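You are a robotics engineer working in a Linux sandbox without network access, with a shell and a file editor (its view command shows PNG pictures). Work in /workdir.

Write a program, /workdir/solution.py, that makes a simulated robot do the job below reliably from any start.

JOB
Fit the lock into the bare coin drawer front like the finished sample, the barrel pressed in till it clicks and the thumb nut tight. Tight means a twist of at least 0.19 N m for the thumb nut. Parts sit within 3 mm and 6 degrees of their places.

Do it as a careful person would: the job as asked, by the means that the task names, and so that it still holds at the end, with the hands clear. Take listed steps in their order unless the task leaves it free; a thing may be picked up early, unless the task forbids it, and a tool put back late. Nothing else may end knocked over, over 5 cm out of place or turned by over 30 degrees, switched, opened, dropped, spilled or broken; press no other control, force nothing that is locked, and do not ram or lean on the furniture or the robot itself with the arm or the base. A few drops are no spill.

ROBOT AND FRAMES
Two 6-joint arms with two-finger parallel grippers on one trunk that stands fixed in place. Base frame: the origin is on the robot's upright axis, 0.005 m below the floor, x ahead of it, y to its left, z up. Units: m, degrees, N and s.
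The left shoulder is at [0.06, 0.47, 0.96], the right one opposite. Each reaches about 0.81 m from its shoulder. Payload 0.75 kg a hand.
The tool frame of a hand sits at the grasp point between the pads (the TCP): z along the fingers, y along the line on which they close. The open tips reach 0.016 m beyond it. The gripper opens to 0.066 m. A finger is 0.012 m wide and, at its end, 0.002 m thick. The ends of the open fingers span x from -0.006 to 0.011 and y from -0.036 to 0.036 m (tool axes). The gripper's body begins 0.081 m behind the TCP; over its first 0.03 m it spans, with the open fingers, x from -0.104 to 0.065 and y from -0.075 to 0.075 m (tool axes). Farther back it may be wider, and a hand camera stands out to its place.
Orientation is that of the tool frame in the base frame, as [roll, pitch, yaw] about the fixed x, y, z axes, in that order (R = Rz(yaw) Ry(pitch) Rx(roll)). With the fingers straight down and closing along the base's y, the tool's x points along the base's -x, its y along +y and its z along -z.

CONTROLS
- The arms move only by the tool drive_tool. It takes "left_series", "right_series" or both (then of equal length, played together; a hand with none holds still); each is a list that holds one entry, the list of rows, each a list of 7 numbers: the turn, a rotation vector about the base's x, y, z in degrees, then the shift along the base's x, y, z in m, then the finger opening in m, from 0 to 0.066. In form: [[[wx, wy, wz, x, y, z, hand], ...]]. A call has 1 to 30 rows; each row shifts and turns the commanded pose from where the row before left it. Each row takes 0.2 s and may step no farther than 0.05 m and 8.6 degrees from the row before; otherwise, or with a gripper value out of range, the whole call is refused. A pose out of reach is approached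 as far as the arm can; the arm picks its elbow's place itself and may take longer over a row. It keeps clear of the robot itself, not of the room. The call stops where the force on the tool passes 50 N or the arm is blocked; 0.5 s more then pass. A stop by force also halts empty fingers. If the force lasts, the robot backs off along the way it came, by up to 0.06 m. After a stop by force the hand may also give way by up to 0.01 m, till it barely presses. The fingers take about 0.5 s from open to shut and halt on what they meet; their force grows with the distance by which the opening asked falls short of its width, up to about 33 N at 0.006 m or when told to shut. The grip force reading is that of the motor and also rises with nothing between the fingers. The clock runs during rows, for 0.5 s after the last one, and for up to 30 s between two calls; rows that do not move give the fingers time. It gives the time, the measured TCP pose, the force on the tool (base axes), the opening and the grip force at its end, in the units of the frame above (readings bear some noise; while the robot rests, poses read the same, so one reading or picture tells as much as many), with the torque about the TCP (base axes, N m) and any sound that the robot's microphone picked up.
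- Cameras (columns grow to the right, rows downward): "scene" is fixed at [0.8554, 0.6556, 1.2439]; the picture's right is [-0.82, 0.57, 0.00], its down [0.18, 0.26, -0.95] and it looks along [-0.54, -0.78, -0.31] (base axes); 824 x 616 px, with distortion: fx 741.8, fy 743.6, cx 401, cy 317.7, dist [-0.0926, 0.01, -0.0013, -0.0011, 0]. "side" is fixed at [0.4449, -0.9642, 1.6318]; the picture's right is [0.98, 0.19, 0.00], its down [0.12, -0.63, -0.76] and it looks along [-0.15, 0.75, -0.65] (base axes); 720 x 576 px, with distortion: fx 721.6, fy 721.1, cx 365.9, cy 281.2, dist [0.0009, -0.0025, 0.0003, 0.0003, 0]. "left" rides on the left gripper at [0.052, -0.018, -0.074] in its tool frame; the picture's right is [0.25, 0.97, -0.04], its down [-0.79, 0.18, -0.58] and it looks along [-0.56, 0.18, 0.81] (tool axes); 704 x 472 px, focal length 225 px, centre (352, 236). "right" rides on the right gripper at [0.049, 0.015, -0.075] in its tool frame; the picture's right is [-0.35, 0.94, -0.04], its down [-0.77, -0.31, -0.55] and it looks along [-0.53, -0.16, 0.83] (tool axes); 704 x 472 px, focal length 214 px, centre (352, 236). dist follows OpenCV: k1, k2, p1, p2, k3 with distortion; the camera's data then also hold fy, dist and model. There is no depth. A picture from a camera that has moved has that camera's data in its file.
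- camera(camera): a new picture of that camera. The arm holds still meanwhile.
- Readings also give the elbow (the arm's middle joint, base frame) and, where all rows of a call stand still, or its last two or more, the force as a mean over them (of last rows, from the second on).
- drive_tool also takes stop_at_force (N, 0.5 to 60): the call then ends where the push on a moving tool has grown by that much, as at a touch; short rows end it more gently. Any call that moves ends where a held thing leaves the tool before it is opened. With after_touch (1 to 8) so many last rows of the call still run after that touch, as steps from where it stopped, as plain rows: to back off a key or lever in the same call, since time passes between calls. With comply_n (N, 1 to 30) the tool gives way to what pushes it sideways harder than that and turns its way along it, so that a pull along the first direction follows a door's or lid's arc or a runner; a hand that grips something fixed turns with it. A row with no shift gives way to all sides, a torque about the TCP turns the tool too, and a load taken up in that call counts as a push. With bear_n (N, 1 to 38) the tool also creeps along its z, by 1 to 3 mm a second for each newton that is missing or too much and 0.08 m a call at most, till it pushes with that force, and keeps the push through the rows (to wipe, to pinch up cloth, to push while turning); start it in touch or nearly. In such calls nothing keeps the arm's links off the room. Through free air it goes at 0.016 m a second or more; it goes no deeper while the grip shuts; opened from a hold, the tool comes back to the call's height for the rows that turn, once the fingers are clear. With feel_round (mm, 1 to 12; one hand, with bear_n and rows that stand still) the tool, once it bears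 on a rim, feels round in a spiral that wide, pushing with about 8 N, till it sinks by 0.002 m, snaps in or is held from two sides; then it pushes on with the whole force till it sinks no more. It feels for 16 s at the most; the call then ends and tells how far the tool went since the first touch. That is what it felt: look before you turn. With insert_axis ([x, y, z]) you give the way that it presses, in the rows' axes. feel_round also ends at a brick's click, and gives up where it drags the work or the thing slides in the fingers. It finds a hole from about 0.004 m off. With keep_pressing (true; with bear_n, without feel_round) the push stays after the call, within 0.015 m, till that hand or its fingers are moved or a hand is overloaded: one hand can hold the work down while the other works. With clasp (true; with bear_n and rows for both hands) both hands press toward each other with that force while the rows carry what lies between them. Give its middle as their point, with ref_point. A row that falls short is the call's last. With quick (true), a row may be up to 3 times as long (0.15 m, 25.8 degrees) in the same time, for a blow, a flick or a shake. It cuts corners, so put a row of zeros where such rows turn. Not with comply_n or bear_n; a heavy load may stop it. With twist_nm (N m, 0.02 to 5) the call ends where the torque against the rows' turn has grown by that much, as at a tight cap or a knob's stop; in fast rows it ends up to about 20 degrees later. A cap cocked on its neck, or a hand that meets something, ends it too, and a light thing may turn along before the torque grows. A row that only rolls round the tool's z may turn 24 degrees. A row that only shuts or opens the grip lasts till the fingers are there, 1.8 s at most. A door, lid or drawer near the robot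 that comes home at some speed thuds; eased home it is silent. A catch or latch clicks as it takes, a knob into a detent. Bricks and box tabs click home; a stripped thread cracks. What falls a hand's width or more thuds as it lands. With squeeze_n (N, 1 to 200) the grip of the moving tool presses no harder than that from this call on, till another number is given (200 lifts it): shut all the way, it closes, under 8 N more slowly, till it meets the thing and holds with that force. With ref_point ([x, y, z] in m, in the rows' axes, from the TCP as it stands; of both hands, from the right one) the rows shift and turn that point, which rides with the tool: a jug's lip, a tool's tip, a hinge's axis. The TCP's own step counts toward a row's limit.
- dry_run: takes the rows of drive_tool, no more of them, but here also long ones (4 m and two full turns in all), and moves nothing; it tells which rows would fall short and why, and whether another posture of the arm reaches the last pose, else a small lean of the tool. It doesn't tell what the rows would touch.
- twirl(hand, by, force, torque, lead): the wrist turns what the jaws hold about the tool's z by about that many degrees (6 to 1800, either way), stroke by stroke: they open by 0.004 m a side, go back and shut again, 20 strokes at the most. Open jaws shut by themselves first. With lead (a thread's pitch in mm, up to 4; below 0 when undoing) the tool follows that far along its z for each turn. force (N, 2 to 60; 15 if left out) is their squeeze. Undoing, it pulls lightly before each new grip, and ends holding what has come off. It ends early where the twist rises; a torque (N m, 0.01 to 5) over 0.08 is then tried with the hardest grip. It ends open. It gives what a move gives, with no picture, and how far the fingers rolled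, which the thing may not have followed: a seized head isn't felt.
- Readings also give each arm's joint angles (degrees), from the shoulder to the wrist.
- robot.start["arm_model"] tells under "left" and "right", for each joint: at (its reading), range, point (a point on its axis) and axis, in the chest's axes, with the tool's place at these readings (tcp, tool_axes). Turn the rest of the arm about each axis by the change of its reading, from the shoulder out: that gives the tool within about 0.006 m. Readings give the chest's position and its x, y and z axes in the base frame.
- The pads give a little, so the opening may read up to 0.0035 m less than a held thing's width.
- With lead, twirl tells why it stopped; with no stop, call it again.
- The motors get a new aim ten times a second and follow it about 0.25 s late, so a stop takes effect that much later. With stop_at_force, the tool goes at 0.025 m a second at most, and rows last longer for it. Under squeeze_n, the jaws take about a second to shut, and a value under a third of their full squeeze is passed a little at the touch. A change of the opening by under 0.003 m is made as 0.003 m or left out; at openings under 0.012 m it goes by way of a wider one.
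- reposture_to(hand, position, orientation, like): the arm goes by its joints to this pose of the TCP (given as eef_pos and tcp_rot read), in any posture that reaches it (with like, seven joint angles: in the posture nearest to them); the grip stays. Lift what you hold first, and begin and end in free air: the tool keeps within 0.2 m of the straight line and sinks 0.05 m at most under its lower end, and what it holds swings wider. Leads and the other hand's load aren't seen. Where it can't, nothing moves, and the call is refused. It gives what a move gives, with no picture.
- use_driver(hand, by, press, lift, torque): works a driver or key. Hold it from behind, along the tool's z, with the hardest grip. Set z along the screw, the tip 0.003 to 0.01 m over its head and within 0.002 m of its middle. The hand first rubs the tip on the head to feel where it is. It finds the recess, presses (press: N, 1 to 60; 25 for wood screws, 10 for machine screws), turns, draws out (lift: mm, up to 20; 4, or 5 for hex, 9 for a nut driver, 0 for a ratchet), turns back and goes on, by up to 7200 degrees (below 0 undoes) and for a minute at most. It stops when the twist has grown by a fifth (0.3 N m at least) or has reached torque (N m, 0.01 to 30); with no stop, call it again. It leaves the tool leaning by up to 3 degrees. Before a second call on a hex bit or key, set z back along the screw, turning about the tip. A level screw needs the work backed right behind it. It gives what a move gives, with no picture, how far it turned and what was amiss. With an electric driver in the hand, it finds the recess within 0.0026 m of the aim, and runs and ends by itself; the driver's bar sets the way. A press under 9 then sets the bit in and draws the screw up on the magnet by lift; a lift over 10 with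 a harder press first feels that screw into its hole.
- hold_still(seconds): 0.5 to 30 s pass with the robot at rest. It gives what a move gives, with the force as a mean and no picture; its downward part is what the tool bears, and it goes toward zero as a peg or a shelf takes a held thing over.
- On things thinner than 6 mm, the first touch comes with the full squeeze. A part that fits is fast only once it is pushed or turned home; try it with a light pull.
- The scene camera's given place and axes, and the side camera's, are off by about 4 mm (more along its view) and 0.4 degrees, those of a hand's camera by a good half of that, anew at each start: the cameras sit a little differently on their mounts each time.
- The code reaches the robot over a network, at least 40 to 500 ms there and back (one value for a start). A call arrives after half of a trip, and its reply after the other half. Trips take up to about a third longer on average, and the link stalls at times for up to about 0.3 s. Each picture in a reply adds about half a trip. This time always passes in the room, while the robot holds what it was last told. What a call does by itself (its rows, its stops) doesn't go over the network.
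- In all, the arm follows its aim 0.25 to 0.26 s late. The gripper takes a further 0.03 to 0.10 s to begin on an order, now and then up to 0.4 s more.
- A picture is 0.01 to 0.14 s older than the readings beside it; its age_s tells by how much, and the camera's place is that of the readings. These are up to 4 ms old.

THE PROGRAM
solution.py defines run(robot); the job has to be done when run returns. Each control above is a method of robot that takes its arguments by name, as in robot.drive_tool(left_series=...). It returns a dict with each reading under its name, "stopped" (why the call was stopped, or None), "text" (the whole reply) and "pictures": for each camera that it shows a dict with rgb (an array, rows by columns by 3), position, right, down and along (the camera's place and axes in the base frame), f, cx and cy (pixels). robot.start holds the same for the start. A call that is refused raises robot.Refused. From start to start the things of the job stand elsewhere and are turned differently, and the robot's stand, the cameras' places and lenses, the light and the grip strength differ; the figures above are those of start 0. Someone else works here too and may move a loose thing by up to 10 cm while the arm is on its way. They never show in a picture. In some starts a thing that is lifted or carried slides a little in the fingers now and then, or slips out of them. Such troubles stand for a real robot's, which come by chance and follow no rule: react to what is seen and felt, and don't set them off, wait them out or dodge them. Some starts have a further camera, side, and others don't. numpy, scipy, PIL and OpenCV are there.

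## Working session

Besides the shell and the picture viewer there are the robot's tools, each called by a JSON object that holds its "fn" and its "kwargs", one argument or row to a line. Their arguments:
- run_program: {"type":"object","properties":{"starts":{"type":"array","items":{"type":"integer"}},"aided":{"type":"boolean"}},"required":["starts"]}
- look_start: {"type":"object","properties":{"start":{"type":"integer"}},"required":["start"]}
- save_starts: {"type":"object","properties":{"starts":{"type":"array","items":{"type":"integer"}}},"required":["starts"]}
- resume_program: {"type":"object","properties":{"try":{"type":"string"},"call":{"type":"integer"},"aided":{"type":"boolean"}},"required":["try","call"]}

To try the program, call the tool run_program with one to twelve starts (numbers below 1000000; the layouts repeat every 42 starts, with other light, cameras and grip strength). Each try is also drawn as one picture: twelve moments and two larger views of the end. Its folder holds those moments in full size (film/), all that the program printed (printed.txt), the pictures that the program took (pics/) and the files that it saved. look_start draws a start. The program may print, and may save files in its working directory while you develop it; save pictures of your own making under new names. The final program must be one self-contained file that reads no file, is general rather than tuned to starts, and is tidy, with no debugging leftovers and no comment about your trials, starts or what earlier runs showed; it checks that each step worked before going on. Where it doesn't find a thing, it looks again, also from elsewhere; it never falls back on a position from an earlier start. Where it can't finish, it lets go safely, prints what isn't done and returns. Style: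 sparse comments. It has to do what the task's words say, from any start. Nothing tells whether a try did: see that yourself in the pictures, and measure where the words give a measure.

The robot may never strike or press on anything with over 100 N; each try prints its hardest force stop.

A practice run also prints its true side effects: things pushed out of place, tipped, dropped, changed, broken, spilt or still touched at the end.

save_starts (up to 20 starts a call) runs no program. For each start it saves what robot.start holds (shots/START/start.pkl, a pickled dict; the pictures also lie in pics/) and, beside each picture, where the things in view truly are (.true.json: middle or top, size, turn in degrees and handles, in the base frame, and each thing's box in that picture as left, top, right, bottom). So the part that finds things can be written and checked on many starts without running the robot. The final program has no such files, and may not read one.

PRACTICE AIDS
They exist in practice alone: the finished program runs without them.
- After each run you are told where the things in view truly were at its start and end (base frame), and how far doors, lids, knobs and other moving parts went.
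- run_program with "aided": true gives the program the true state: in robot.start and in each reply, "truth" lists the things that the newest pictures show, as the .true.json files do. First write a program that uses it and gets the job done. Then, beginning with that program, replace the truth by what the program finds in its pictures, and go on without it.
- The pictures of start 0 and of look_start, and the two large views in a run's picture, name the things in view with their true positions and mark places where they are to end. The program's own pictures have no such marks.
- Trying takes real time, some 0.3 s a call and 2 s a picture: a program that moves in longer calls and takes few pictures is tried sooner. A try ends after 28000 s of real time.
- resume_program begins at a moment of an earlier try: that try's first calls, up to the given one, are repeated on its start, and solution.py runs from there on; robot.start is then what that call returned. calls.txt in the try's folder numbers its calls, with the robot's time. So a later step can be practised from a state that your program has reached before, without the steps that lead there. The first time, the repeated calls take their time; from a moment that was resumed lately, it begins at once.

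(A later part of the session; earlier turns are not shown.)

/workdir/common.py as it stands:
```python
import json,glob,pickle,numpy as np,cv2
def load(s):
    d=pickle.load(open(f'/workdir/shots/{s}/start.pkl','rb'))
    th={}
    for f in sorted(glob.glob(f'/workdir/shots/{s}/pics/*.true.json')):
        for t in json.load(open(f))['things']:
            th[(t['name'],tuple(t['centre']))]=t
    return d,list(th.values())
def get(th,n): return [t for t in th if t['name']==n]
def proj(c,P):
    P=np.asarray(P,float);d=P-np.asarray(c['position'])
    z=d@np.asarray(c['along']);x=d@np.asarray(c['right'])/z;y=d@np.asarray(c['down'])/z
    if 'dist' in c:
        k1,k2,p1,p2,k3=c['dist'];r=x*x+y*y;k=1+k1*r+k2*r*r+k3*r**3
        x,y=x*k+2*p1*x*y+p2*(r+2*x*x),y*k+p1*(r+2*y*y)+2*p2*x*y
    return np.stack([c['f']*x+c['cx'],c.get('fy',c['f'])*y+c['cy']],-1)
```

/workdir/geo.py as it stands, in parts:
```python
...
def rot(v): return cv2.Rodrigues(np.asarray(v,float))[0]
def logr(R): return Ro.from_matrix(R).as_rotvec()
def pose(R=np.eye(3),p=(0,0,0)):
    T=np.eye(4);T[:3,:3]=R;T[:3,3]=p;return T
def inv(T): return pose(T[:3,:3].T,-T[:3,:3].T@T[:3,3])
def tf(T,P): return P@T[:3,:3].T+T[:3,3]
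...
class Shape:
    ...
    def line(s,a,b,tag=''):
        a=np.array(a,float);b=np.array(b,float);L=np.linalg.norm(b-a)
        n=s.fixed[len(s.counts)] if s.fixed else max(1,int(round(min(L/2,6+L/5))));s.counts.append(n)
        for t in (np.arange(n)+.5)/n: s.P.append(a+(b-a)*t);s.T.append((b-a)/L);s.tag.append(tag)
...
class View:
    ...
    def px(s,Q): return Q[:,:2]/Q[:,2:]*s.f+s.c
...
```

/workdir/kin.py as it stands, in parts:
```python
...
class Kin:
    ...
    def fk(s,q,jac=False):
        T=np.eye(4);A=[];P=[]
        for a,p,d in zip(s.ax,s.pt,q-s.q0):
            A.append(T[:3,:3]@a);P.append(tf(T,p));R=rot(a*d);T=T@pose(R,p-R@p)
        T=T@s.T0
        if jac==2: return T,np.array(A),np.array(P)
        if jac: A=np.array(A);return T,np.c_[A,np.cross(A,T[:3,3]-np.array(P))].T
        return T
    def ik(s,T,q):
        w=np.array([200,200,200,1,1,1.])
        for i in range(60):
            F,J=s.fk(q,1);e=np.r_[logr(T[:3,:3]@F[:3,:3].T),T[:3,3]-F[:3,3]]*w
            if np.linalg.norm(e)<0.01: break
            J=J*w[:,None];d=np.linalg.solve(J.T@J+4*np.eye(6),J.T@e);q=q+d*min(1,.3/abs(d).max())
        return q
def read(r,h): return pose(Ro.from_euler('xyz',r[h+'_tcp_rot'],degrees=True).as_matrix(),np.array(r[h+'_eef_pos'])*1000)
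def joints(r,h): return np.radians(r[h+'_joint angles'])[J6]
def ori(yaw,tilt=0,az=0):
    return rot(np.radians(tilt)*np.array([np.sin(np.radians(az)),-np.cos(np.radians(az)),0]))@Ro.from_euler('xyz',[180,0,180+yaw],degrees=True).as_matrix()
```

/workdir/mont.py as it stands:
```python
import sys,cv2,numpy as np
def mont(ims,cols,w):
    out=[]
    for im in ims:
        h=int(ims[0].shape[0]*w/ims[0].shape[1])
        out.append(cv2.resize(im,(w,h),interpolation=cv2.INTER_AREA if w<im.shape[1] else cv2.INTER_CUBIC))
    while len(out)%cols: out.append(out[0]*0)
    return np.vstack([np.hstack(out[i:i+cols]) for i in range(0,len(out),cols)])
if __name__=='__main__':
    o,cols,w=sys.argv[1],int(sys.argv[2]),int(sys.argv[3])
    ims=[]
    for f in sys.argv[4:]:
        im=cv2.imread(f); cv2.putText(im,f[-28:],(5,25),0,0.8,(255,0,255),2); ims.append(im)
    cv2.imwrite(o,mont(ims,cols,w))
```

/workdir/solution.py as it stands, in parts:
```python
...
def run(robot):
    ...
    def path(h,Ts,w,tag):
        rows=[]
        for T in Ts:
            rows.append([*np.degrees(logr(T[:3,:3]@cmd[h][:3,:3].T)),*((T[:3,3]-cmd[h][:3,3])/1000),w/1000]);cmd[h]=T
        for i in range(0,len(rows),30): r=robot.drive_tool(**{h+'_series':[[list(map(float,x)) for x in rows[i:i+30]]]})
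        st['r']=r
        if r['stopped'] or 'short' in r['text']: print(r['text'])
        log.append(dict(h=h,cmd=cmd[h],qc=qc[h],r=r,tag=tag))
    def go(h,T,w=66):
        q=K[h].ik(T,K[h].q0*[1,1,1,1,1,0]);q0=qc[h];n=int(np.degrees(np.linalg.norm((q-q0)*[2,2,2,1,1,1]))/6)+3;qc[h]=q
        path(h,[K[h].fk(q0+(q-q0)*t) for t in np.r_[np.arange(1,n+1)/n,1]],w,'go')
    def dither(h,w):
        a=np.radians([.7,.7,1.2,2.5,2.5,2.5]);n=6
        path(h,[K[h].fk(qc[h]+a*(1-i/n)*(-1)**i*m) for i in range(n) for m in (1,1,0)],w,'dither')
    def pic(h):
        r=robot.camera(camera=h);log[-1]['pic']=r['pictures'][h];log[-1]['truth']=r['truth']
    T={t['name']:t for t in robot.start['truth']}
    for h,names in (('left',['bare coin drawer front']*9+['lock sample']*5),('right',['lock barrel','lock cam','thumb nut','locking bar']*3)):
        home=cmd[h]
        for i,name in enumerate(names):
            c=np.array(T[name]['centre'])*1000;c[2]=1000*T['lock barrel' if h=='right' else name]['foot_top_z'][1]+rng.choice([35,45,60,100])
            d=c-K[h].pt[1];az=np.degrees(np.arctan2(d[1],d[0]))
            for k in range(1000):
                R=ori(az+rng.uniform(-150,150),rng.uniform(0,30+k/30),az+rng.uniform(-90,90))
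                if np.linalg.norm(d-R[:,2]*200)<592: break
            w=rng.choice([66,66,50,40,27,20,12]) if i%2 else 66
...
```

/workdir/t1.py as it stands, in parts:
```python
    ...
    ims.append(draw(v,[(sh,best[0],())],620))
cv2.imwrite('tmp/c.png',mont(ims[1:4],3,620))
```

```bash
cd /workdir; cat > t2.py <<'E'
from kin import *
import pickle,sys,glob
np.set_printoptions(precision=2,suppress=True,linewidth=200)
start,log=pickle.load(open(sorted(glob.glob('runs/*/log.pkl'))[-1],'rb'))
K={h:Kin(start,h) for h in('left','right')}
prev={h:K[h].q0 for h in K}
for e in log:
    h=e['h'];T=read(e['r'],h);q=K[h].ik(T,joints(e['r'],h))
    if 'pic' in e: print(h[0],e['tag'][:2],''.join('+' if d>0 else '-' for d in e['qc']-prev[h]),np.degrees(q-e['qc']),(T[:3,3]-e['cmd'][:3,3]).round(1),e['r'][h+'_contact_force'],'%.2f'%abs(np.degrees(q-joints(e['r'],h))).max())
    prev[h]=e['qc']
E
python3 t2.py
```

```text
l go -+-+-- [ 0.15  0.89 -1.52 -0.69  2.88  0.68] [-3.7  2.8 -1.7] [-11.6, 7.7, -2.2] 0.08
l di ------ [ 0.11  1.68 -2.21 -0.9   3.01  0.67] [-1.6  2.6 -5.7] [-2.2, 0.2, -0.4] 0.18
l go ++--+- [ 0.1   0.83 -1.3  -0.62  2.5   0.83] [-3.   3.5 -1.6] [-13.5, 11.7, -2.0] 0.14
l go ++---+ [-0.02 -0.22  0.73 -0.71  0.26 -0.11] [-1.   4.3 -2.2] [-5.9, 4.9, -1.2] 0.06
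l go -+-+-- [-0.27  0.89 -1.2  -0.19  2.57  0.47] [-2.3  4.3 -2.9] [-11.5, 7.2, -0.8] 0.16
l di ------ [-0.4   1.46 -1.63  0.16  2.45  0.04] [-0.6  3.4 -5.6] [2.9, -1.9, 0.4] 0.32
l go ++--++ [-0.37 -0.6   1.71  0.43 -0.77 -0.48] [-0.5  3.1 -3.2] [-14.6, 11.9, -4.8] 0.11
l go -+++-- [-0.55  0.12 -0.32  0.97  1.29 -0.53] [-1.1  3.   0.8] [-2.5, 0.7, 1.7] 0.08
l go ++--++ [-0.07 -0.7   1.96 -0.34 -0.88 -0.07] [-1.1  3.8 -3. ] [-5.4, 6.4, -0.5] 0.08
l di ------ [ 0.1  -0.05  1.3  -0.7  -0.66 -0.18] [-0.5  2.3 -5.2] [7.7, -9.1, 2.5] 0.07
l go -+-+-- [-0.32  1.08 -1.65  0.6   2.74 -0.34] [-2.1  3.8 -2.3] [-11.2, 10.9, -2.2] 0.14
l go -+-++- [-0.04  1.67 -2.71 -0.86  2.94  1.14] [ 0.2  3.8 -3. ] [-15.6, 9.6, -3.7] 0.23
l go --+--+ [-0.14  0.72  0.44 -0.28 -0.46  0.05] [ 0.1  2.2 -8. ] [11.0, -4.6, 0.1] 0.09
l di ------ [-0.18  0.24  0.62 -0.49 -0.47  0.06] [-0.1  3.4 -5.1] [0.9, -0.4, -1.9] 0.10
l go -+-+-- [-0.55  0.51 -0.48  0.71  1.78 -0.29] [-2.9  3.2 -1.5] [-3.6, 0.7, -0.2] 0.08
l go -+-+++ [-0.43 -0.46  1.01  0.3  -0.45 -0.32] [-1.4  3.1 -1.5] [-9.9, 2.8, -3.8] 0.09
l go ++--+- [-0.89  0.18 -0.01  1.17  0.59 -0.7 ] [-0.5  3.5 -1.3] [-3.4, 2.0, -0.2] 0.15
l di ------ [-0.62  0.48 -0.39  0.7   0.48 -0.52] [ 1.2  2.3 -1.8] [5.8, -2.4, 2.4] 0.07
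l go +++--- [-0.35  0.74 -1.21 -0.07  2.74 -0.07] [-2.4  4.5  0.1] [-6.7, 3.7, -0.4] 0.13
r go ++-+-+ [ 0.09 -0.61  1.52 -0.35 -0.45  0.03] [-3.9 -2.4 -3. ] [-10.0, -5.5, -1.2] 0.11
r di ------ [ 0.06  0.37  0.56 -0.44 -0.42  0.22] [-0.4 -1.3 -6.8] [-2.7, -1.7, -1.6] 0.08
r go -+--+- [-0.3   0.09  0.21  1.07  0.33 -0.44] [-2.1  0.2 -2. ] [-10.4, -5.0, -3.6] 0.11
r go ++---+ [-0.22 -0.52  1.21  0.08 -0.3  -0.12] [-2.7 -3.9 -2. ] [-8.7, -6.0, -1.0] 0.09
r go -+-+++ [ 0.29  1.19 -1.93 -1.06  2.27  0.77] [-1.8 -1.2 -3.5] [-14.8, -10.0, -2.7] 0.08
r di ------ [ 0.31  2.03 -2.83 -1.01  2.37  1.01] [-0.1  0.4 -6.9] [4.4, 3.5, 0.4] 0.12
r go -+--++ [  0.43  -3.3    4.48   8.8   -3.98 -63.54] [-18.9  29.3  10.3] [-13.3, -7.6, -2.4] 0.20
r go --++-- [  4.14  -5.7    9.    -0.32 -10.99 -58.85] [-15.3  31.4   3.8] [12.4, 6.9, 2.1] 0.14
r go +++--- [  2.2   -4.03   4.23   3.75  -8.17 -62.44] [-15.8  30.6  16.6] [0.9, 1.4, 4.7] 0.09
r di ------ [  2.27  -3.61   4.62   3.43  -8.4  -63.04] [-16.4  29.9  10.8] [4.4, 3.9, 1.9] 0.12
r go -+-+++ [   3.53    9.75  -24.17   -3.7    23.25 -159.34] [-34.2   2.1  23.6] [1.7, 1.7, 0.7] 1.82
r go -+--+- [  -0.94   -9.08   11.49    7.76   -2.61 -163.68] [-35.2   2.1  26.7] [-13.0, -5.6, -3.8] 0.15
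r go +-+--+ [   3.64   -9.48   11.99   -3.28   -6.25 -158.63] [-31.8   3.6  19.9] [8.4, 7.7, 1.2] 0.06
r di ------ [   3.81   -9.91   12.19   -3.55   -6.42 -158.61] [-32.4   4.   22.8] [3.9, 3.2, -0.5] 0.08
r go +++--+ [   2.86   -0.29   -6.48    3.44   16.28 -164.91] [-34.3   0.4  28.6] [-3.9, -3.3, 0.6] 0.12
r go -+-++- [  2.11 -13.75  17.58  -2.15  -2.36 -74.25] [-52.5 -20.4  33.6] [-11.0, -7.9, -2.9] 0.09
```

```bash
cd /workdir; cp solution.py collect1.py; python3 - <<'E'
s=open('solution.py').read()
i=s.index("    for h,names in")
s=s[:i]+'''    h='left';c=np.array(T['bare coin drawer front']['centre'])*1000+[0,0,75]
    go(h,pose(ori(-60),c));pic(h)
    def step(d,p):
        qc[h]=qc[h]+np.radians(d);path(h,[K[h].fk(qc[h])]*3,66,'step')
        if p: pic(h)
    for i,sg in enumerate([1]*8+[-1]*12+[1]*10): step(sg*np.array([.1,.15,-.15,.2,.2,.3]),1)
    for i in range(24): step(rng.normal(size=6)*[.3,.5,.5,.5,.5,1],i%2)
    for i in range(3): step(np.zeros(6),0)
    pickle.dump((robot.start,log),open('log.pkl','wb'))
'''
open('solution.py','w').write(s)
E
```

```text
(no output)
```

{"fn": "run_program", "kwargs": {
  "starts": [11],
  "aided": true
}}

```text
start 11: the program ran to its end; ended at 104 s after 101 calls; force stops 0; side effects: none; picture: runs/007_start11/film.png
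truly, at the start (base frame, m): bare coin drawer front middle [0.46, 0.164, 0.871], turned -78.0 degrees; locking bar middle [0.428, 0.001, 0.877], turned -139.0 degrees; locking bar middle [0.482, -0.024, 0.877], turned 8.0 degrees; lock cam middle [0.424, -0.141, 0.878], turned -104.0 degrees; lock barrel middle [0.463, -0.068, 0.886], turned 27.0 degrees; thumb nut middle [0.415, -0.072, 0.874], turned -137.0 degrees; green parts tray middle [0.436, -0.067, 0.87], turned -100.0 degrees; lock sample middle [0.485, 0.354, 0.89], turned -91.0 degrees; room key card middle [0.616, 0.221, 0.864], turned -66.0 degrees; laundry token middle [0.629, -0.036, 0.868], turned 93.0 degrees; laundry token middle [0.628, 0.018, 0.868], turned 99.0 degrees
truly, at the end (base frame, m): bare coin drawer front middle [0.46, 0.164, 0.871], turned -78.0 degrees; locking bar middle [0.428, 0.001, 0.877], turned -139.0 degrees; locking bar middle [0.482, -0.024, 0.877], turned 8.0 degrees; lock cam middle [0.424, -0.141, 0.878], turned -104.0 degrees; lock barrel middle [0.463, -0.068, 0.886], turned 27.0 degrees; thumb nut middle [0.415, -0.072, 0.874], turned -137.0 degrees; room key card middle [0.616, 0.221, 0.864], turned -66.0 degrees; green parts tray middle [0.436, -0.067, 0.87], turned -100.0 degrees; dollar coin middle [0.64, 0.054, 0.868], turned 114.0 degrees; laundry token middle [0.651, 0.086, 0.868], turned 171.0 degrees; laundry token middle [0.628, 0.018, 0.868], turned 99.0 degrees; lock sample middle [0.485, 0.354, 0.89], turned -91.0 degrees; laundry token middle [0.638, -0.009, 0.868], turned -120.0 degrees; quarter coin middle [0.658, 0.022, 0.868], turned 129.0 degrees; quarter coin middle [0.671, 0.051, 0.868], turned 6.0 degrees; quarter coin middle [0.68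, 0.081, 0.868], turned 92.0 degrees
```

```bash
cd /workdir; cat > t2.py <<'E'
from kin import *
import pickle,sys,glob
np.set_printoptions(precision=2,suppress=True,linewidth=200)
start,log=pickle.load(open(sorted(glob.glob('runs/*/log.pkl'))[-1],'rb'))
h='left';K=Kin(start,h);Q=[];C=[];TA=[]
for e in log:
    r=e['r'];T=read(r,h);q=K.ik(T,joints(r,h));J=K.fk(q,1)[1]
    tau=J.T@np.r_[r[h+'_moment'],np.array(r.get(h+'_mean force',r[h+'_contact_force']))/1000]
    Q.append(q);C.append(e['qc']);TA.append(tau)
Q,C,TA=map(np.array,(Q,C,TA))
for i in range(0,len(Q),1):
    if i<32 or i>52: print(i,np.degrees(C[i]-C[0])[:3],np.degrees(Q[i]-Q[0])[:3],TA[i])
for j in range(6):
    A=np.c_[TA[1:,j],np.ones(len(Q)-1)];y=(Q-C)[1:,j];c=np.linalg.lstsq(A,y,rcond=None)[0];print(j,1/c[0],np.degrees(c[1]),np.degrees(y.std()),np.degrees((y-A@c).std()))
E
python3 t2.py
```

```text
0 [0. 0. 0.] [0. 0. 0.] [0.02 0.95 3.47 0.08 2.63 0.02]
1 [ 0.1   0.15 -0.15] [-0.01  0.05  0.06] [ 0.15  0.98  3.32 -0.05  2.23 -0.  ]
2 [ 0.2  0.3 -0.3] [-0.01  0.05  0.07] [-0.06  0.92  3.18 -0.13  2.23 -0.  ]
3 [ 0.3   0.45 -0.45] [ 0.01  0.54 -0.65] [-0.16  1.2   3.59 -0.23  2.34  0.01]
4 [ 0.4  0.6 -0.6] [ 0.01  0.54 -0.65] [ 0.    0.83  2.28 -0.12  1.46 -0.02]
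5 [ 0.5   0.75 -0.75] [ 0.07  0.48 -0.57] [-0.14 -0.6  -0.2  -0.12  0.26  0.01]
6 [ 0.6  0.9 -0.9] [ 0.17  0.72 -0.8 ] [-0.06  0.93  3.17 -0.2   2.24 -0.03]
7 [ 0.7   1.05 -1.05] [ 0.36  0.64 -0.68] [-0.01 -0.39  0.14 -0.11  0.42 -0.02]
8 [ 0.8  1.2 -1.2] [ 0.39  0.63 -0.66] [-0.01 -0.44 -0.14 -0.1   0.25 -0.05]
9 [ 0.7   1.05 -1.05] [ 0.39  0.63 -0.66] [ 0.1  -0.44 -0.24 -0.04  0.15 -0.03]
10 [ 0.6  0.9 -0.9] [ 0.38  0.7  -0.71] [-0.03 -0.96 -1.25  0.12 -0.46  0.02]
11 [ 0.5   0.75 -0.75] [ 0.39  0.68 -0.71] [ 0.19 -0.24  0.16  0.15  0.17 -0.01]
12 [ 0.4  0.6 -0.6] [ 0.27  0.62 -0.61] [0.16 0.59 2.13 0.1  1.44 0.02]
13 [ 0.3   0.45 -0.45] [ 0.04  0.66 -0.7 ] [ 0.2  -0.11  0.41  0.09  0.53  0.03]
14 [ 0.2  0.3 -0.3] [ 0.04  0.66 -0.59] [ 0.17 -1.24 -2.3   0.17 -1.24  0.05]
15 [ 0.1   0.15 -0.15] [ 0.    0.64 -0.55] [0.13 0.79 1.56 0.12 0.81 0.05]
16 [0. 0. 0.] [-0.19  0.71 -0.71] [ 0.24 -0.65 -1.4   0.14 -0.76  0.  ]
17 [-0.1  -0.15  0.15] [-0.32  0.73 -0.69] [ 0.13 -0.84 -2.31  0.14 -1.46  0.03]
18 [-0.2 -0.3  0.3] [-0.38  0.73 -0.31] [ 0.07 -0.69 -2.73  0.14 -1.85  0.05]
19 [-0.3  -0.45  0.45] [-0.4   0.69 -0.24] [ 0.07 -0.21 -1.9   0.1  -1.5   0.01]
20 [-0.4 -0.6  0.6] [-0.56  0.67 -0.22] [ 0.16  0.11 -1.42  0.16 -1.4   0.06]
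21 [-0.3  -0.45  0.45] [-0.56  0.67 -0.22] [-0.01 -0.18 -2.32  0.11 -1.95 -0.  ]
22 [-0.2 -0.3  0.3] [-0.59  0.71 -0.23] [-0.12  0.55 -0.22 -0.01 -0.61 -0.01]
23 [-0.1  -0.15  0.15] [-0.52  0.64 -0.19] [-0.07 -0.67 -3.06 -0.09 -2.16 -0.01]
24 [0. 0. 0.] [-0.37  0.69 -0.23] [-0.06 -0.32 -1.82 -0.   -1.54 -0.02]
25 [ 0.1   0.15 -0.15] [-0.37  0.63 -0.16] [-0.07  0.51  0.   -0.14 -0.39 -0.06]
26 [ 0.2  0.3 -0.3] [-0.32  0.69 -0.28] [-0.06  1.12  1.57 -0.15  0.64 -0.  ]
27 [ 0.3   0.45 -0.45] [-0.13  0.66 -0.53] [-0.09  1.34  2.74 -0.19  1.54 -0.03]
28 [ 0.4  0.6 -0.6] [-0.01  0.69 -0.67] [-0.07  0.3   1.28 -0.01  1.04 -0.01]
29 [ 0.5   0.75 -0.75] [ 0.03  0.77 -0.88] [-0.14  1.22  3.47 -0.17  2.23  0.03]
30 [ 0.6  0.9 -0.9] [ 0.14  0.83 -0.96] [-0.07  1.35  3.65 -0.23  2.33 -0.03]
31 [ 0.83  0.87 -0.63] [ 0.32  0.82 -0.97] [ 0.01  0.31  2.02 -0.12  1.45  0.02]
53 [ 0.9  -2.15 -2.25] [ 0.41 -0.62 -2.43] [-0.16  2.1   1.08 -0.26 -0.13 -0.01]
54 [ 0.85 -2.13 -2.5 ] [ 0.41 -0.9  -2.36] [-0.3  -0.17 -3.17  0.01 -2.57 -0.02]
55 [ 0.85 -2.13 -2.5 ] [ 0.41 -0.9  -2.36] [-0.47 -0.2  -3.51  0.   -2.87  0.  ]
56 [ 0.85 -2.13 -2.5 ] [ 0.41 -0.9  -2.36] [-0.49 -0.38 -3.62 -0.01 -2.88 -0.03]
57 [ 0.85 -2.13 -2.5 ] [ 0.41 -0.9  -2.36] [-0.45 -0.29 -3.56 -0.03 -2.87 -0.01]
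0 154.88392433492896 -0.2798826936250245 0.15755226415308027 0.14024145349550457
1 212.70509355156196 0.5967521247982374 0.7451474418568123 0.6973185019365175
2 1067.107716317953 0.2661379776809064 0.39188582752532236 0.3740784430943654
3 61.834694385909415 0.889943095392351 0.1835391237706129 0.1388782895945738
4 1546.4758495897972 0.5025033407949435 0.3183618107437157 0.312812739906139
5 31.3833746598943 -0.3054565709698843 0.23459547535032757 0.22970930558835437
```

```bash
cd /workdir; cat > t3.py <<'E'
from kin import *
import pickle,sys,glob
np.set_printoptions(precision=1,suppress=True,linewidth=200,sign=' ',floatmode='fixed')
start,log=pickle.load(open(sorted(glob.glob('runs/007*/log.pkl'))[-1],'rb'))
h='left';T0=log[0]['cmd'];d=T0[:3,3]-[60,470,0];B=rot([0,0,np.arctan2(d[1],d[0])]).T
v=lambda T:np.r_[B@(T[:3,3]-T0[:3,3]),np.degrees(B@logr(T[:3,:3]@T0[:3,:3].T))]
for i,e in enumerate(log):
    r=e['r'];T=read(r,h)
    if i>28 or i%2==0: print(i,v(e['cmd']),v(T)-v(e['cmd']),B@r.get(h+'_mean force',r[h+'_contact_force']))
E
python3 t3.py
```

```text
0 [ 0.0  0.0  0.0  0.0  0.0  0.0] [-4.4 -2.6 -2.6 -0.8  1.2  0.2] [-12.2  -0.0  -1.1]
2 [-0.2 -3.1 -1.1 -0.4  0.4  0.5] [-3.9  0.1 -2.3 -0.5  0.7 -0.1] [-11.5   0.2  -1.6]
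4 [-0.5 -6.3 -2.1 -0.8  0.8  0.9] [-3.1  1.1 -1.8 -0.7  0.8 -0.1] [-8.0  0.1 -1.6]
6 [-0.7 -9.4 -3.2 -1.2  1.2  1.3] [-4.1  1.3 -1.4 -0.8  1.0  0.1] [-11.5   0.4  -1.5]
8 [ -1.0 -12.6  -4.2  -1.5   1.6   1.8] [-4.1  1.6 -0.3 -0.6  0.5  0.2] [-0.1  0.1  1.3]
10 [-0.7 -9.4 -3.2 -1.2  1.2  1.3] [-3.1 -1.4 -1.7 -1.0  0.6  0.3] [ 3.4 -0.1  2.2]
12 [-0.5 -6.3 -2.1 -0.8  0.8  0.9] [-3.7 -2.4 -2.6 -1.1  1.0  0.1] [-8.0 -0.2 -1.2]
14 [-0.2 -3.1 -1.1 -0.4  0.4  0.5] [-1.3 -2.7 -4.2 -1.2  0.7  0.1] [ 7.2 -0.5  2.6]
16 [ 0.0  0.0  0.0  0.0  0.0  0.0] [-2.0 -2.7 -5.2 -1.3  1.3 -0.1] [ 4.7 -0.5  1.5]
18 [ 0.2  3.1  1.1  0.4 -0.4 -0.5] [-1.2 -2.0 -8.6 -1.1  1.3  0.3] [10.5 -0.2  1.4]
20 [ 0.4  6.3  2.2  0.8 -0.8 -0.9] [-1.6 -2.4 -9.6 -1.2  1.7  0.1] [ 6.1 -0.4 -0.8]
22 [ 0.2  3.1  1.1  0.4 -0.4 -0.5] [-2.0  0.9 -8.8 -0.8  1.5  0.3] [ 2.0  0.3 -1.6]
24 [ 0.0  0.0  0.0  0.0  0.0  0.0] [-1.9  0.2 -7.5 -0.9  1.1 -0.1] [ 6.7  0.2 -0.1]
26 [-0.2 -3.1 -1.1 -0.4  0.4  0.5] [-3.4  2.1 -6.1 -0.8  1.3  0.1] [-4.4  0.1 -2.5]
28 [-0.5 -6.3 -2.1 -0.8  0.8  0.9] [-3.9  0.7 -3.0 -0.9  1.2  0.1] [-4.5  0.2 -0.2]
29 [-0.6 -7.9 -2.7 -1.0  1.0  1.1] [-3.3  1.1 -2.0 -0.9  0.9  0.0] [-12.4   0.4  -2.4]
30 [-0.7 -9.4 -3.2 -1.2  1.2  1.3] [-3.3  1.4 -1.5 -0.8  0.9  0.3] [-12.9   0.4  -2.6]
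31 [ -2.0 -13.1  -4.2  -1.6   1.5   0.8] [-2.9  1.6 -0.3 -0.9  0.8  0.4] [-8.3  0.1 -0.7]
32 [  1.0 -12.6  -1.5  -2.0   0.5   0.2] [-3.7  0.3 -1.8 -0.8  1.2  0.1] [-8.7 -0.1 -0.4]
33 [ -2.9  -6.2 -12.7  -1.5   2.3   0.5] [-0.4 -1.9  3.2 -1.0  0.2 -0.1] [-1.0 -0.5  2.2]
34 [ -4.2  -6.7 -21.2  -2.0   3.2  -0.4] [-1.1 -2.4  3.2 -0.7  0.3 -0.0] [ 1.1 -0.5  3.2]
35 [ -0.7  -7.7 -19.1  -2.8   2.7   0.1] [-4.5 -1.9 -0.6 -0.7  1.0 -0.1] [-10.3  -0.7  -0.6]
36 [  1.2 -15.3 -14.0  -4.7   2.0  -1.0] [-3.6 -1.3 -2.6 -0.9  1.0 -0.1] [-10.9  -0.2  -1.7]
37 [ -0.6 -15.0 -16.7  -3.9   2.2  -1.5] [-1.0 -0.0 -0.3 -1.0  0.6  0.3] [-2.4  0.1  1.3]
38 [  1.8 -19.8  -4.7  -4.6   1.1  -1.0] [ -3.2  -0.3 -12.1  -0.8   1.7   0.3] [ 8.5  0.1 -0.6]
39 [  3.6 -23.6   2.0  -5.2   0.2  -1.9] [ -5.2  -0.8 -18.0  -0.5   2.5   0.4] [ 0.6  0.4 -4.2]
40 [ -0.8 -22.3  -0.5  -4.9   1.0  -3.7] [ -2.2  -1.5 -14.5  -0.8   2.0   0.4] [ 9.3 -0.5 -3.0]
41 [ -3.8 -17.4  -2.1  -4.8   1.6  -4.3] [ -1.0  -2.3 -14.0  -1.0   1.9   0.4] [15.6 -0.3 -0.1]
42 [ -1.9 -21.6  -2.3  -4.8   1.3  -6.0] [ -2.8   0.7 -13.8  -1.1   2.0   0.6] [10.6  0.1 -0.9]
43 [ -1.3 -17.7  -4.0  -4.9   1.5  -3.4] [ -3.2  -3.1 -12.1  -0.9   1.9  -0.2] [ 9.1 -0.2 -0.5]
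44 [ -3.8 -22.2  -1.4  -5.7   0.9  -4.6] [ -2.1  -0.9 -12.8  -0.9   2.2   0.4] [16.4  0.2 -0.0]
45 [ -3.1 -23.5   7.0  -5.9   0.1  -4.6] [ -2.2  -0.1 -13.7  -0.6   2.1   0.3] [10.3  0.2 -1.6]
46 [ -1.1 -22.4  11.8  -6.3  -0.5  -4.9] [ -4.3  -2.3 -16.3  -0.7   2.7   0.1] [ 1.7 -0.1 -5.6]
47 [  1.0 -25.5  16.0  -6.4  -1.3  -4.8] [ -4.3  -0.4 -16.6  -1.0   2.9   0.1] [ 1.3 -0.2 -4.5]
48 [  3.2 -24.2  25.1  -6.5  -2.8  -3.5] [ -3.1  -0.6 -16.2  -0.8   2.6  -0.1] [ 1.5  0.1 -4.5]
49 [  2.5 -37.3  26.6  -7.8  -3.0  -3.4] [ -2.2   1.4 -14.8  -0.6   2.8   0.2] [ 5.8 -0.2 -3.1]
50 [  2.0 -34.5  31.1  -7.8  -2.9  -3.4] [ -2.8  -1.8 -16.4  -0.6   2.6   0.3] [ 2.1 -0.1 -4.5]
51 [  5.5 -28.7  31.6  -7.8  -3.7  -2.9] [ -3.9  -1.2 -15.2  -1.0   2.8   0.2] [ 1.8 -0.0 -3.4]
52 [ 10.2 -31.4  31.8  -7.7  -5.0  -2.4] [ -2.9   0.9 -14.8  -1.0   2.6   0.1] [ 6.2  0.2 -2.0]
53 [ 12.4 -36.0  33.4  -8.0  -5.6  -2.2] [ -3.7   2.3 -15.5  -0.7   2.7   0.3] [ 0.8  0.3 -4.1]
54 [ 13.3 -37.2  34.9  -8.6  -5.7  -0.5] [ -1.8   1.5 -14.3  -0.7   1.8  -0.0] [13.9 -0.3  0.9]
55 [ 13.3 -37.2  34.9  -8.6  -5.7  -0.5] [ -1.8   1.5 -14.3  -0.7   1.8  -0.0] [15.3 -0.1  1.0]
56 [ 13.3 -37.2  34.9  -8.6  -5.7  -0.5] [ -1.8   1.5 -14.3  -0.7   1.8  -0.0] [ 15.3   0.0   1.3]
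57 [ 13.3 -37.2  34.9  -8.6  -5.7  -0.5] [ -1.8   1.5 -14.3  -0.7   1.8  -0.0] [15.3 -0.1  1.1]
```

```bash
cd /workdir; cat > t4.py <<'E'
from kin import *
import pickle,sys,glob
from scipy.optimize import least_squares
np.set_printoptions(precision=2,suppress=True,linewidth=200,sign=' ',floatmode='fixed')
start,log=pickle.load(open(sorted(glob.glob('runs/007*/log.pkl'))[-1],'rb'))
h='left';K=Kin(start,h)
def est(r):
    T=read(r,h);q=joints(r,h);F,J=K.fk(q,1);e=np.r_[logr(T[:3,:3]@F[:3,:3].T),T[:3,3]-F[:3,3]];w=np.array([1,1,1,.01,.01,.01])
    J=J*w[:,None];return q+np.linalg.solve(J.T@J+np.eye(6),J.T@(e*w))
Q=np.degrees([est(e['r']) for e in log])
R0=K.T0[:3,:3].T@ori(0)
C=np.degrees([K.ik(pose(e['cmd'][:3,:3]@R0,e['cmd'][:3,3]),e['qc']) for e in log])
im=np.full((900,1500,3),255,np.uint8)
for j in range(6):
    x0=(j%3)*500;y0=(j//3)*450+225;m=C[:,j].mean();s=200/np.abs(C[:,j]-m).max()
    for A,c in ((C,(0,0,255)),(Q,(255,0,0))):
        p=np.c_[x0+10+np.arange(len(Q))*8,y0-s*(A[:,j]-m)].astype(np.int32);cv2.polylines(im,[p],0,c,1,cv2.LINE_AA)
        for u in p: cv2.circle(im,tuple(u),2,c,-1)
    cv2.putText(im,'j%d %.0f px/deg  %.2f..%.2f'%(j,s,(Q-C)[:,j].min(),(Q-C)[:,j].max()),(x0+10,y0-205),0,.5,(0,0,0))
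cv2.imwrite('tmp/c.png',im)
E
python3 t4.py
```

```text
(no output)
```

View /workdir/tmp/c.png

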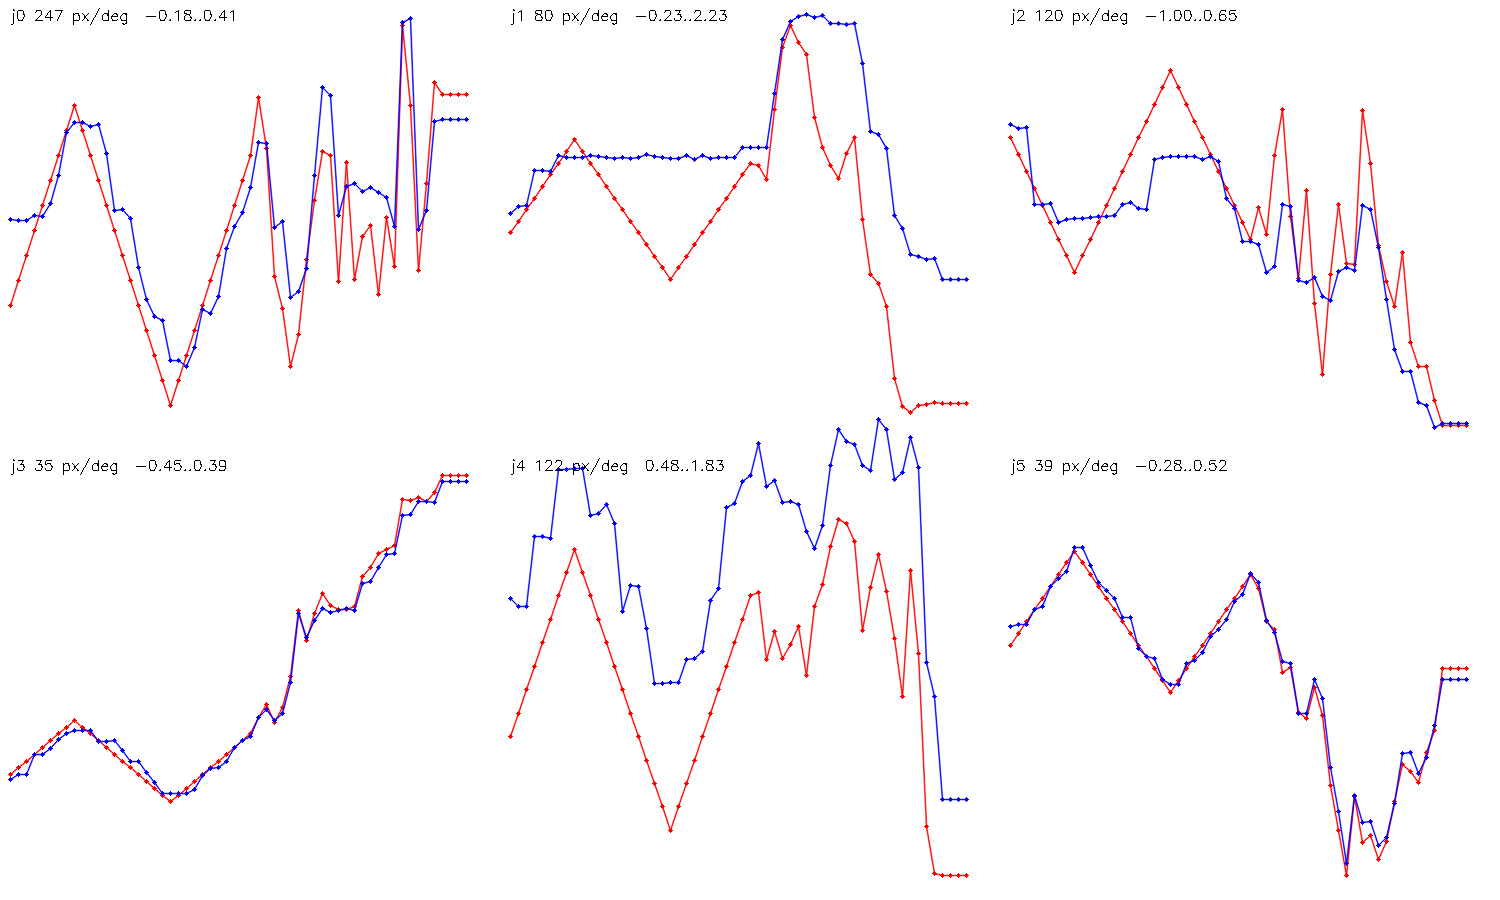

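```bash
cd /workdir
python3 -c "
import pickle,cv2
from mont import mont
start,log=pickle.load(open('runs/006_start5/log.pkl','rb'))
ims=[];seen=set()
for i,e in enumerate(log):
    h=e['h'];w=round(e['r'][h+'_width']*1000)
    if 'pic' in e and w<35 and (h,w) not in seen:
        seen.add((h,w));im=e['pic']['rgb'][...,::-1].copy();cv2.putText(im,'%d %s %d'%(i,h,w),(5,25),0,.8,(255,0,255),2);ims.append(im)
print(seen)
cv2.imwrite('tmp/c.png',mont(ims,3,560))
"
```

```text
{('left', 27), ('right', 20), ('left', 20), ('left', 12), ('right', 12), ('right', 27)}
```

View /workdir/tmp/c.png

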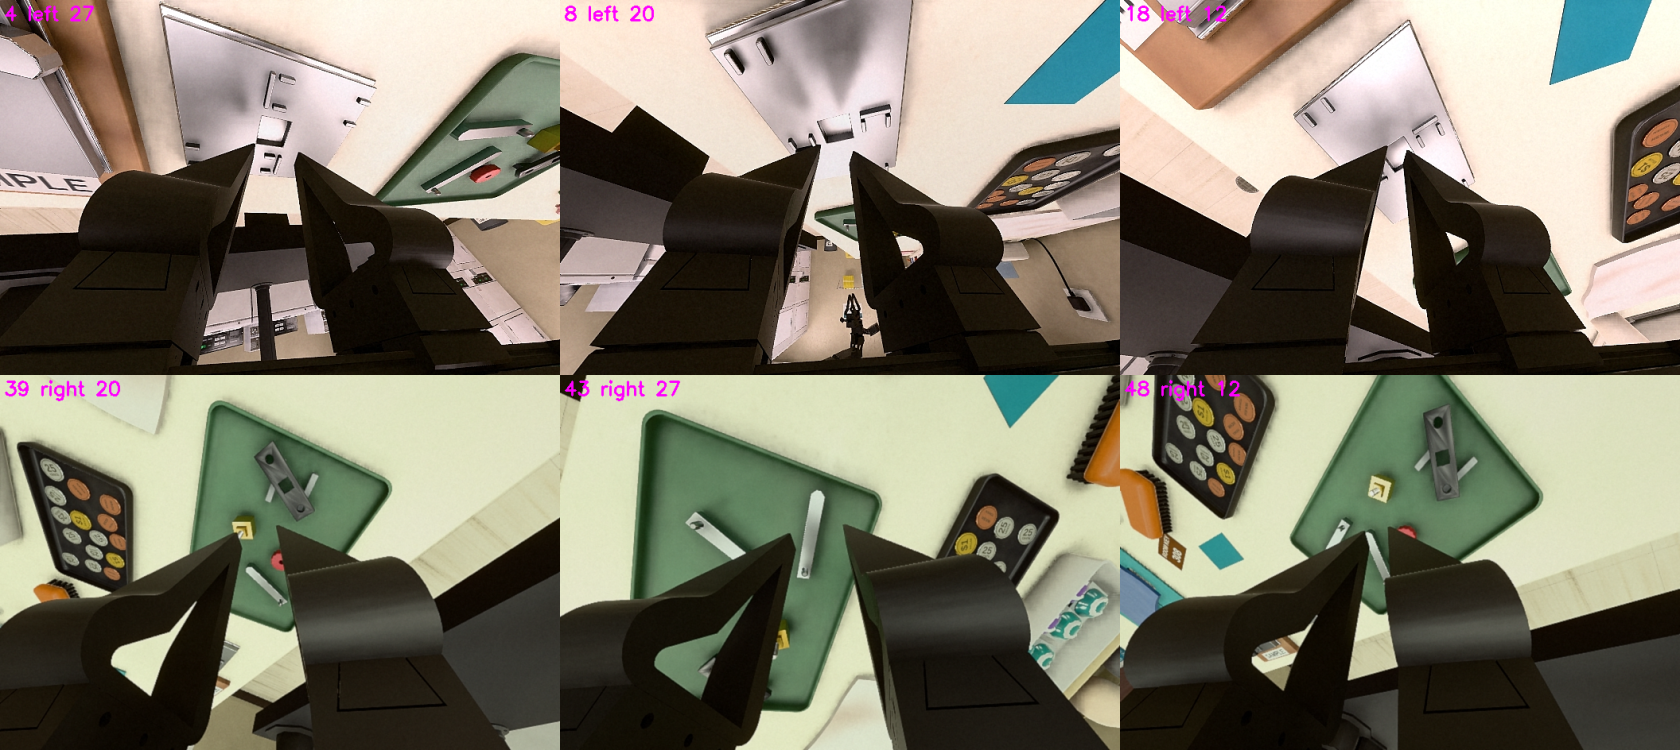

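```bash
cd /workdir; cat > t5.py <<'E'
from kin import *
from common import load
xs=np.arange(-25,40,0.125);zs=np.arange(-65,22,0.125);X,Z=np.meshgrid(xs,zs);out=[]
for h,sg in (('left',-1),('left',1),('right',1)):
    acc=0
    for s in range(46):
        d,_=load(s);v=View(d['pictures'][h]);C=inv(v.T)@read(d,h)
        u=v.px(tf(C,np.c_[X.ravel(),np.full(X.size,sg*33.),Z.ravel()])).reshape(*X.shape,2).astype(np.float32)
        acc=acc+np.minimum(cv2.remap(v.rgb.mean(2).astype(np.float32),u[...,0],u[...,1],1),80)
    im=cv2.cvtColor((acc/46*3).astype(np.uint8),cv2.COLOR_GRAY2BGR)
    for x in range(-20,40,10): cv2.line(im,((x+25)*8,0),((x+25)*8,999),(255,0,255) if x else (0,0,255));cv2.putText(im,str(x),((x+25)*8+2,12),0,.4,(0,200,0))
    for z in range(-60,22,10): cv2.line(im,(0,(z+65)*8),(999,(z+65)*8),(255,0,255) if z else (0,0,255));cv2.putText(im,str(z),(2,(z+65)*8-2),0,.4,(0,200,0))
    out.append(im)
cv2.imwrite('tmp/c.png',np.hstack(out))
E
python3 t5.py
```

```text
(no output)
```

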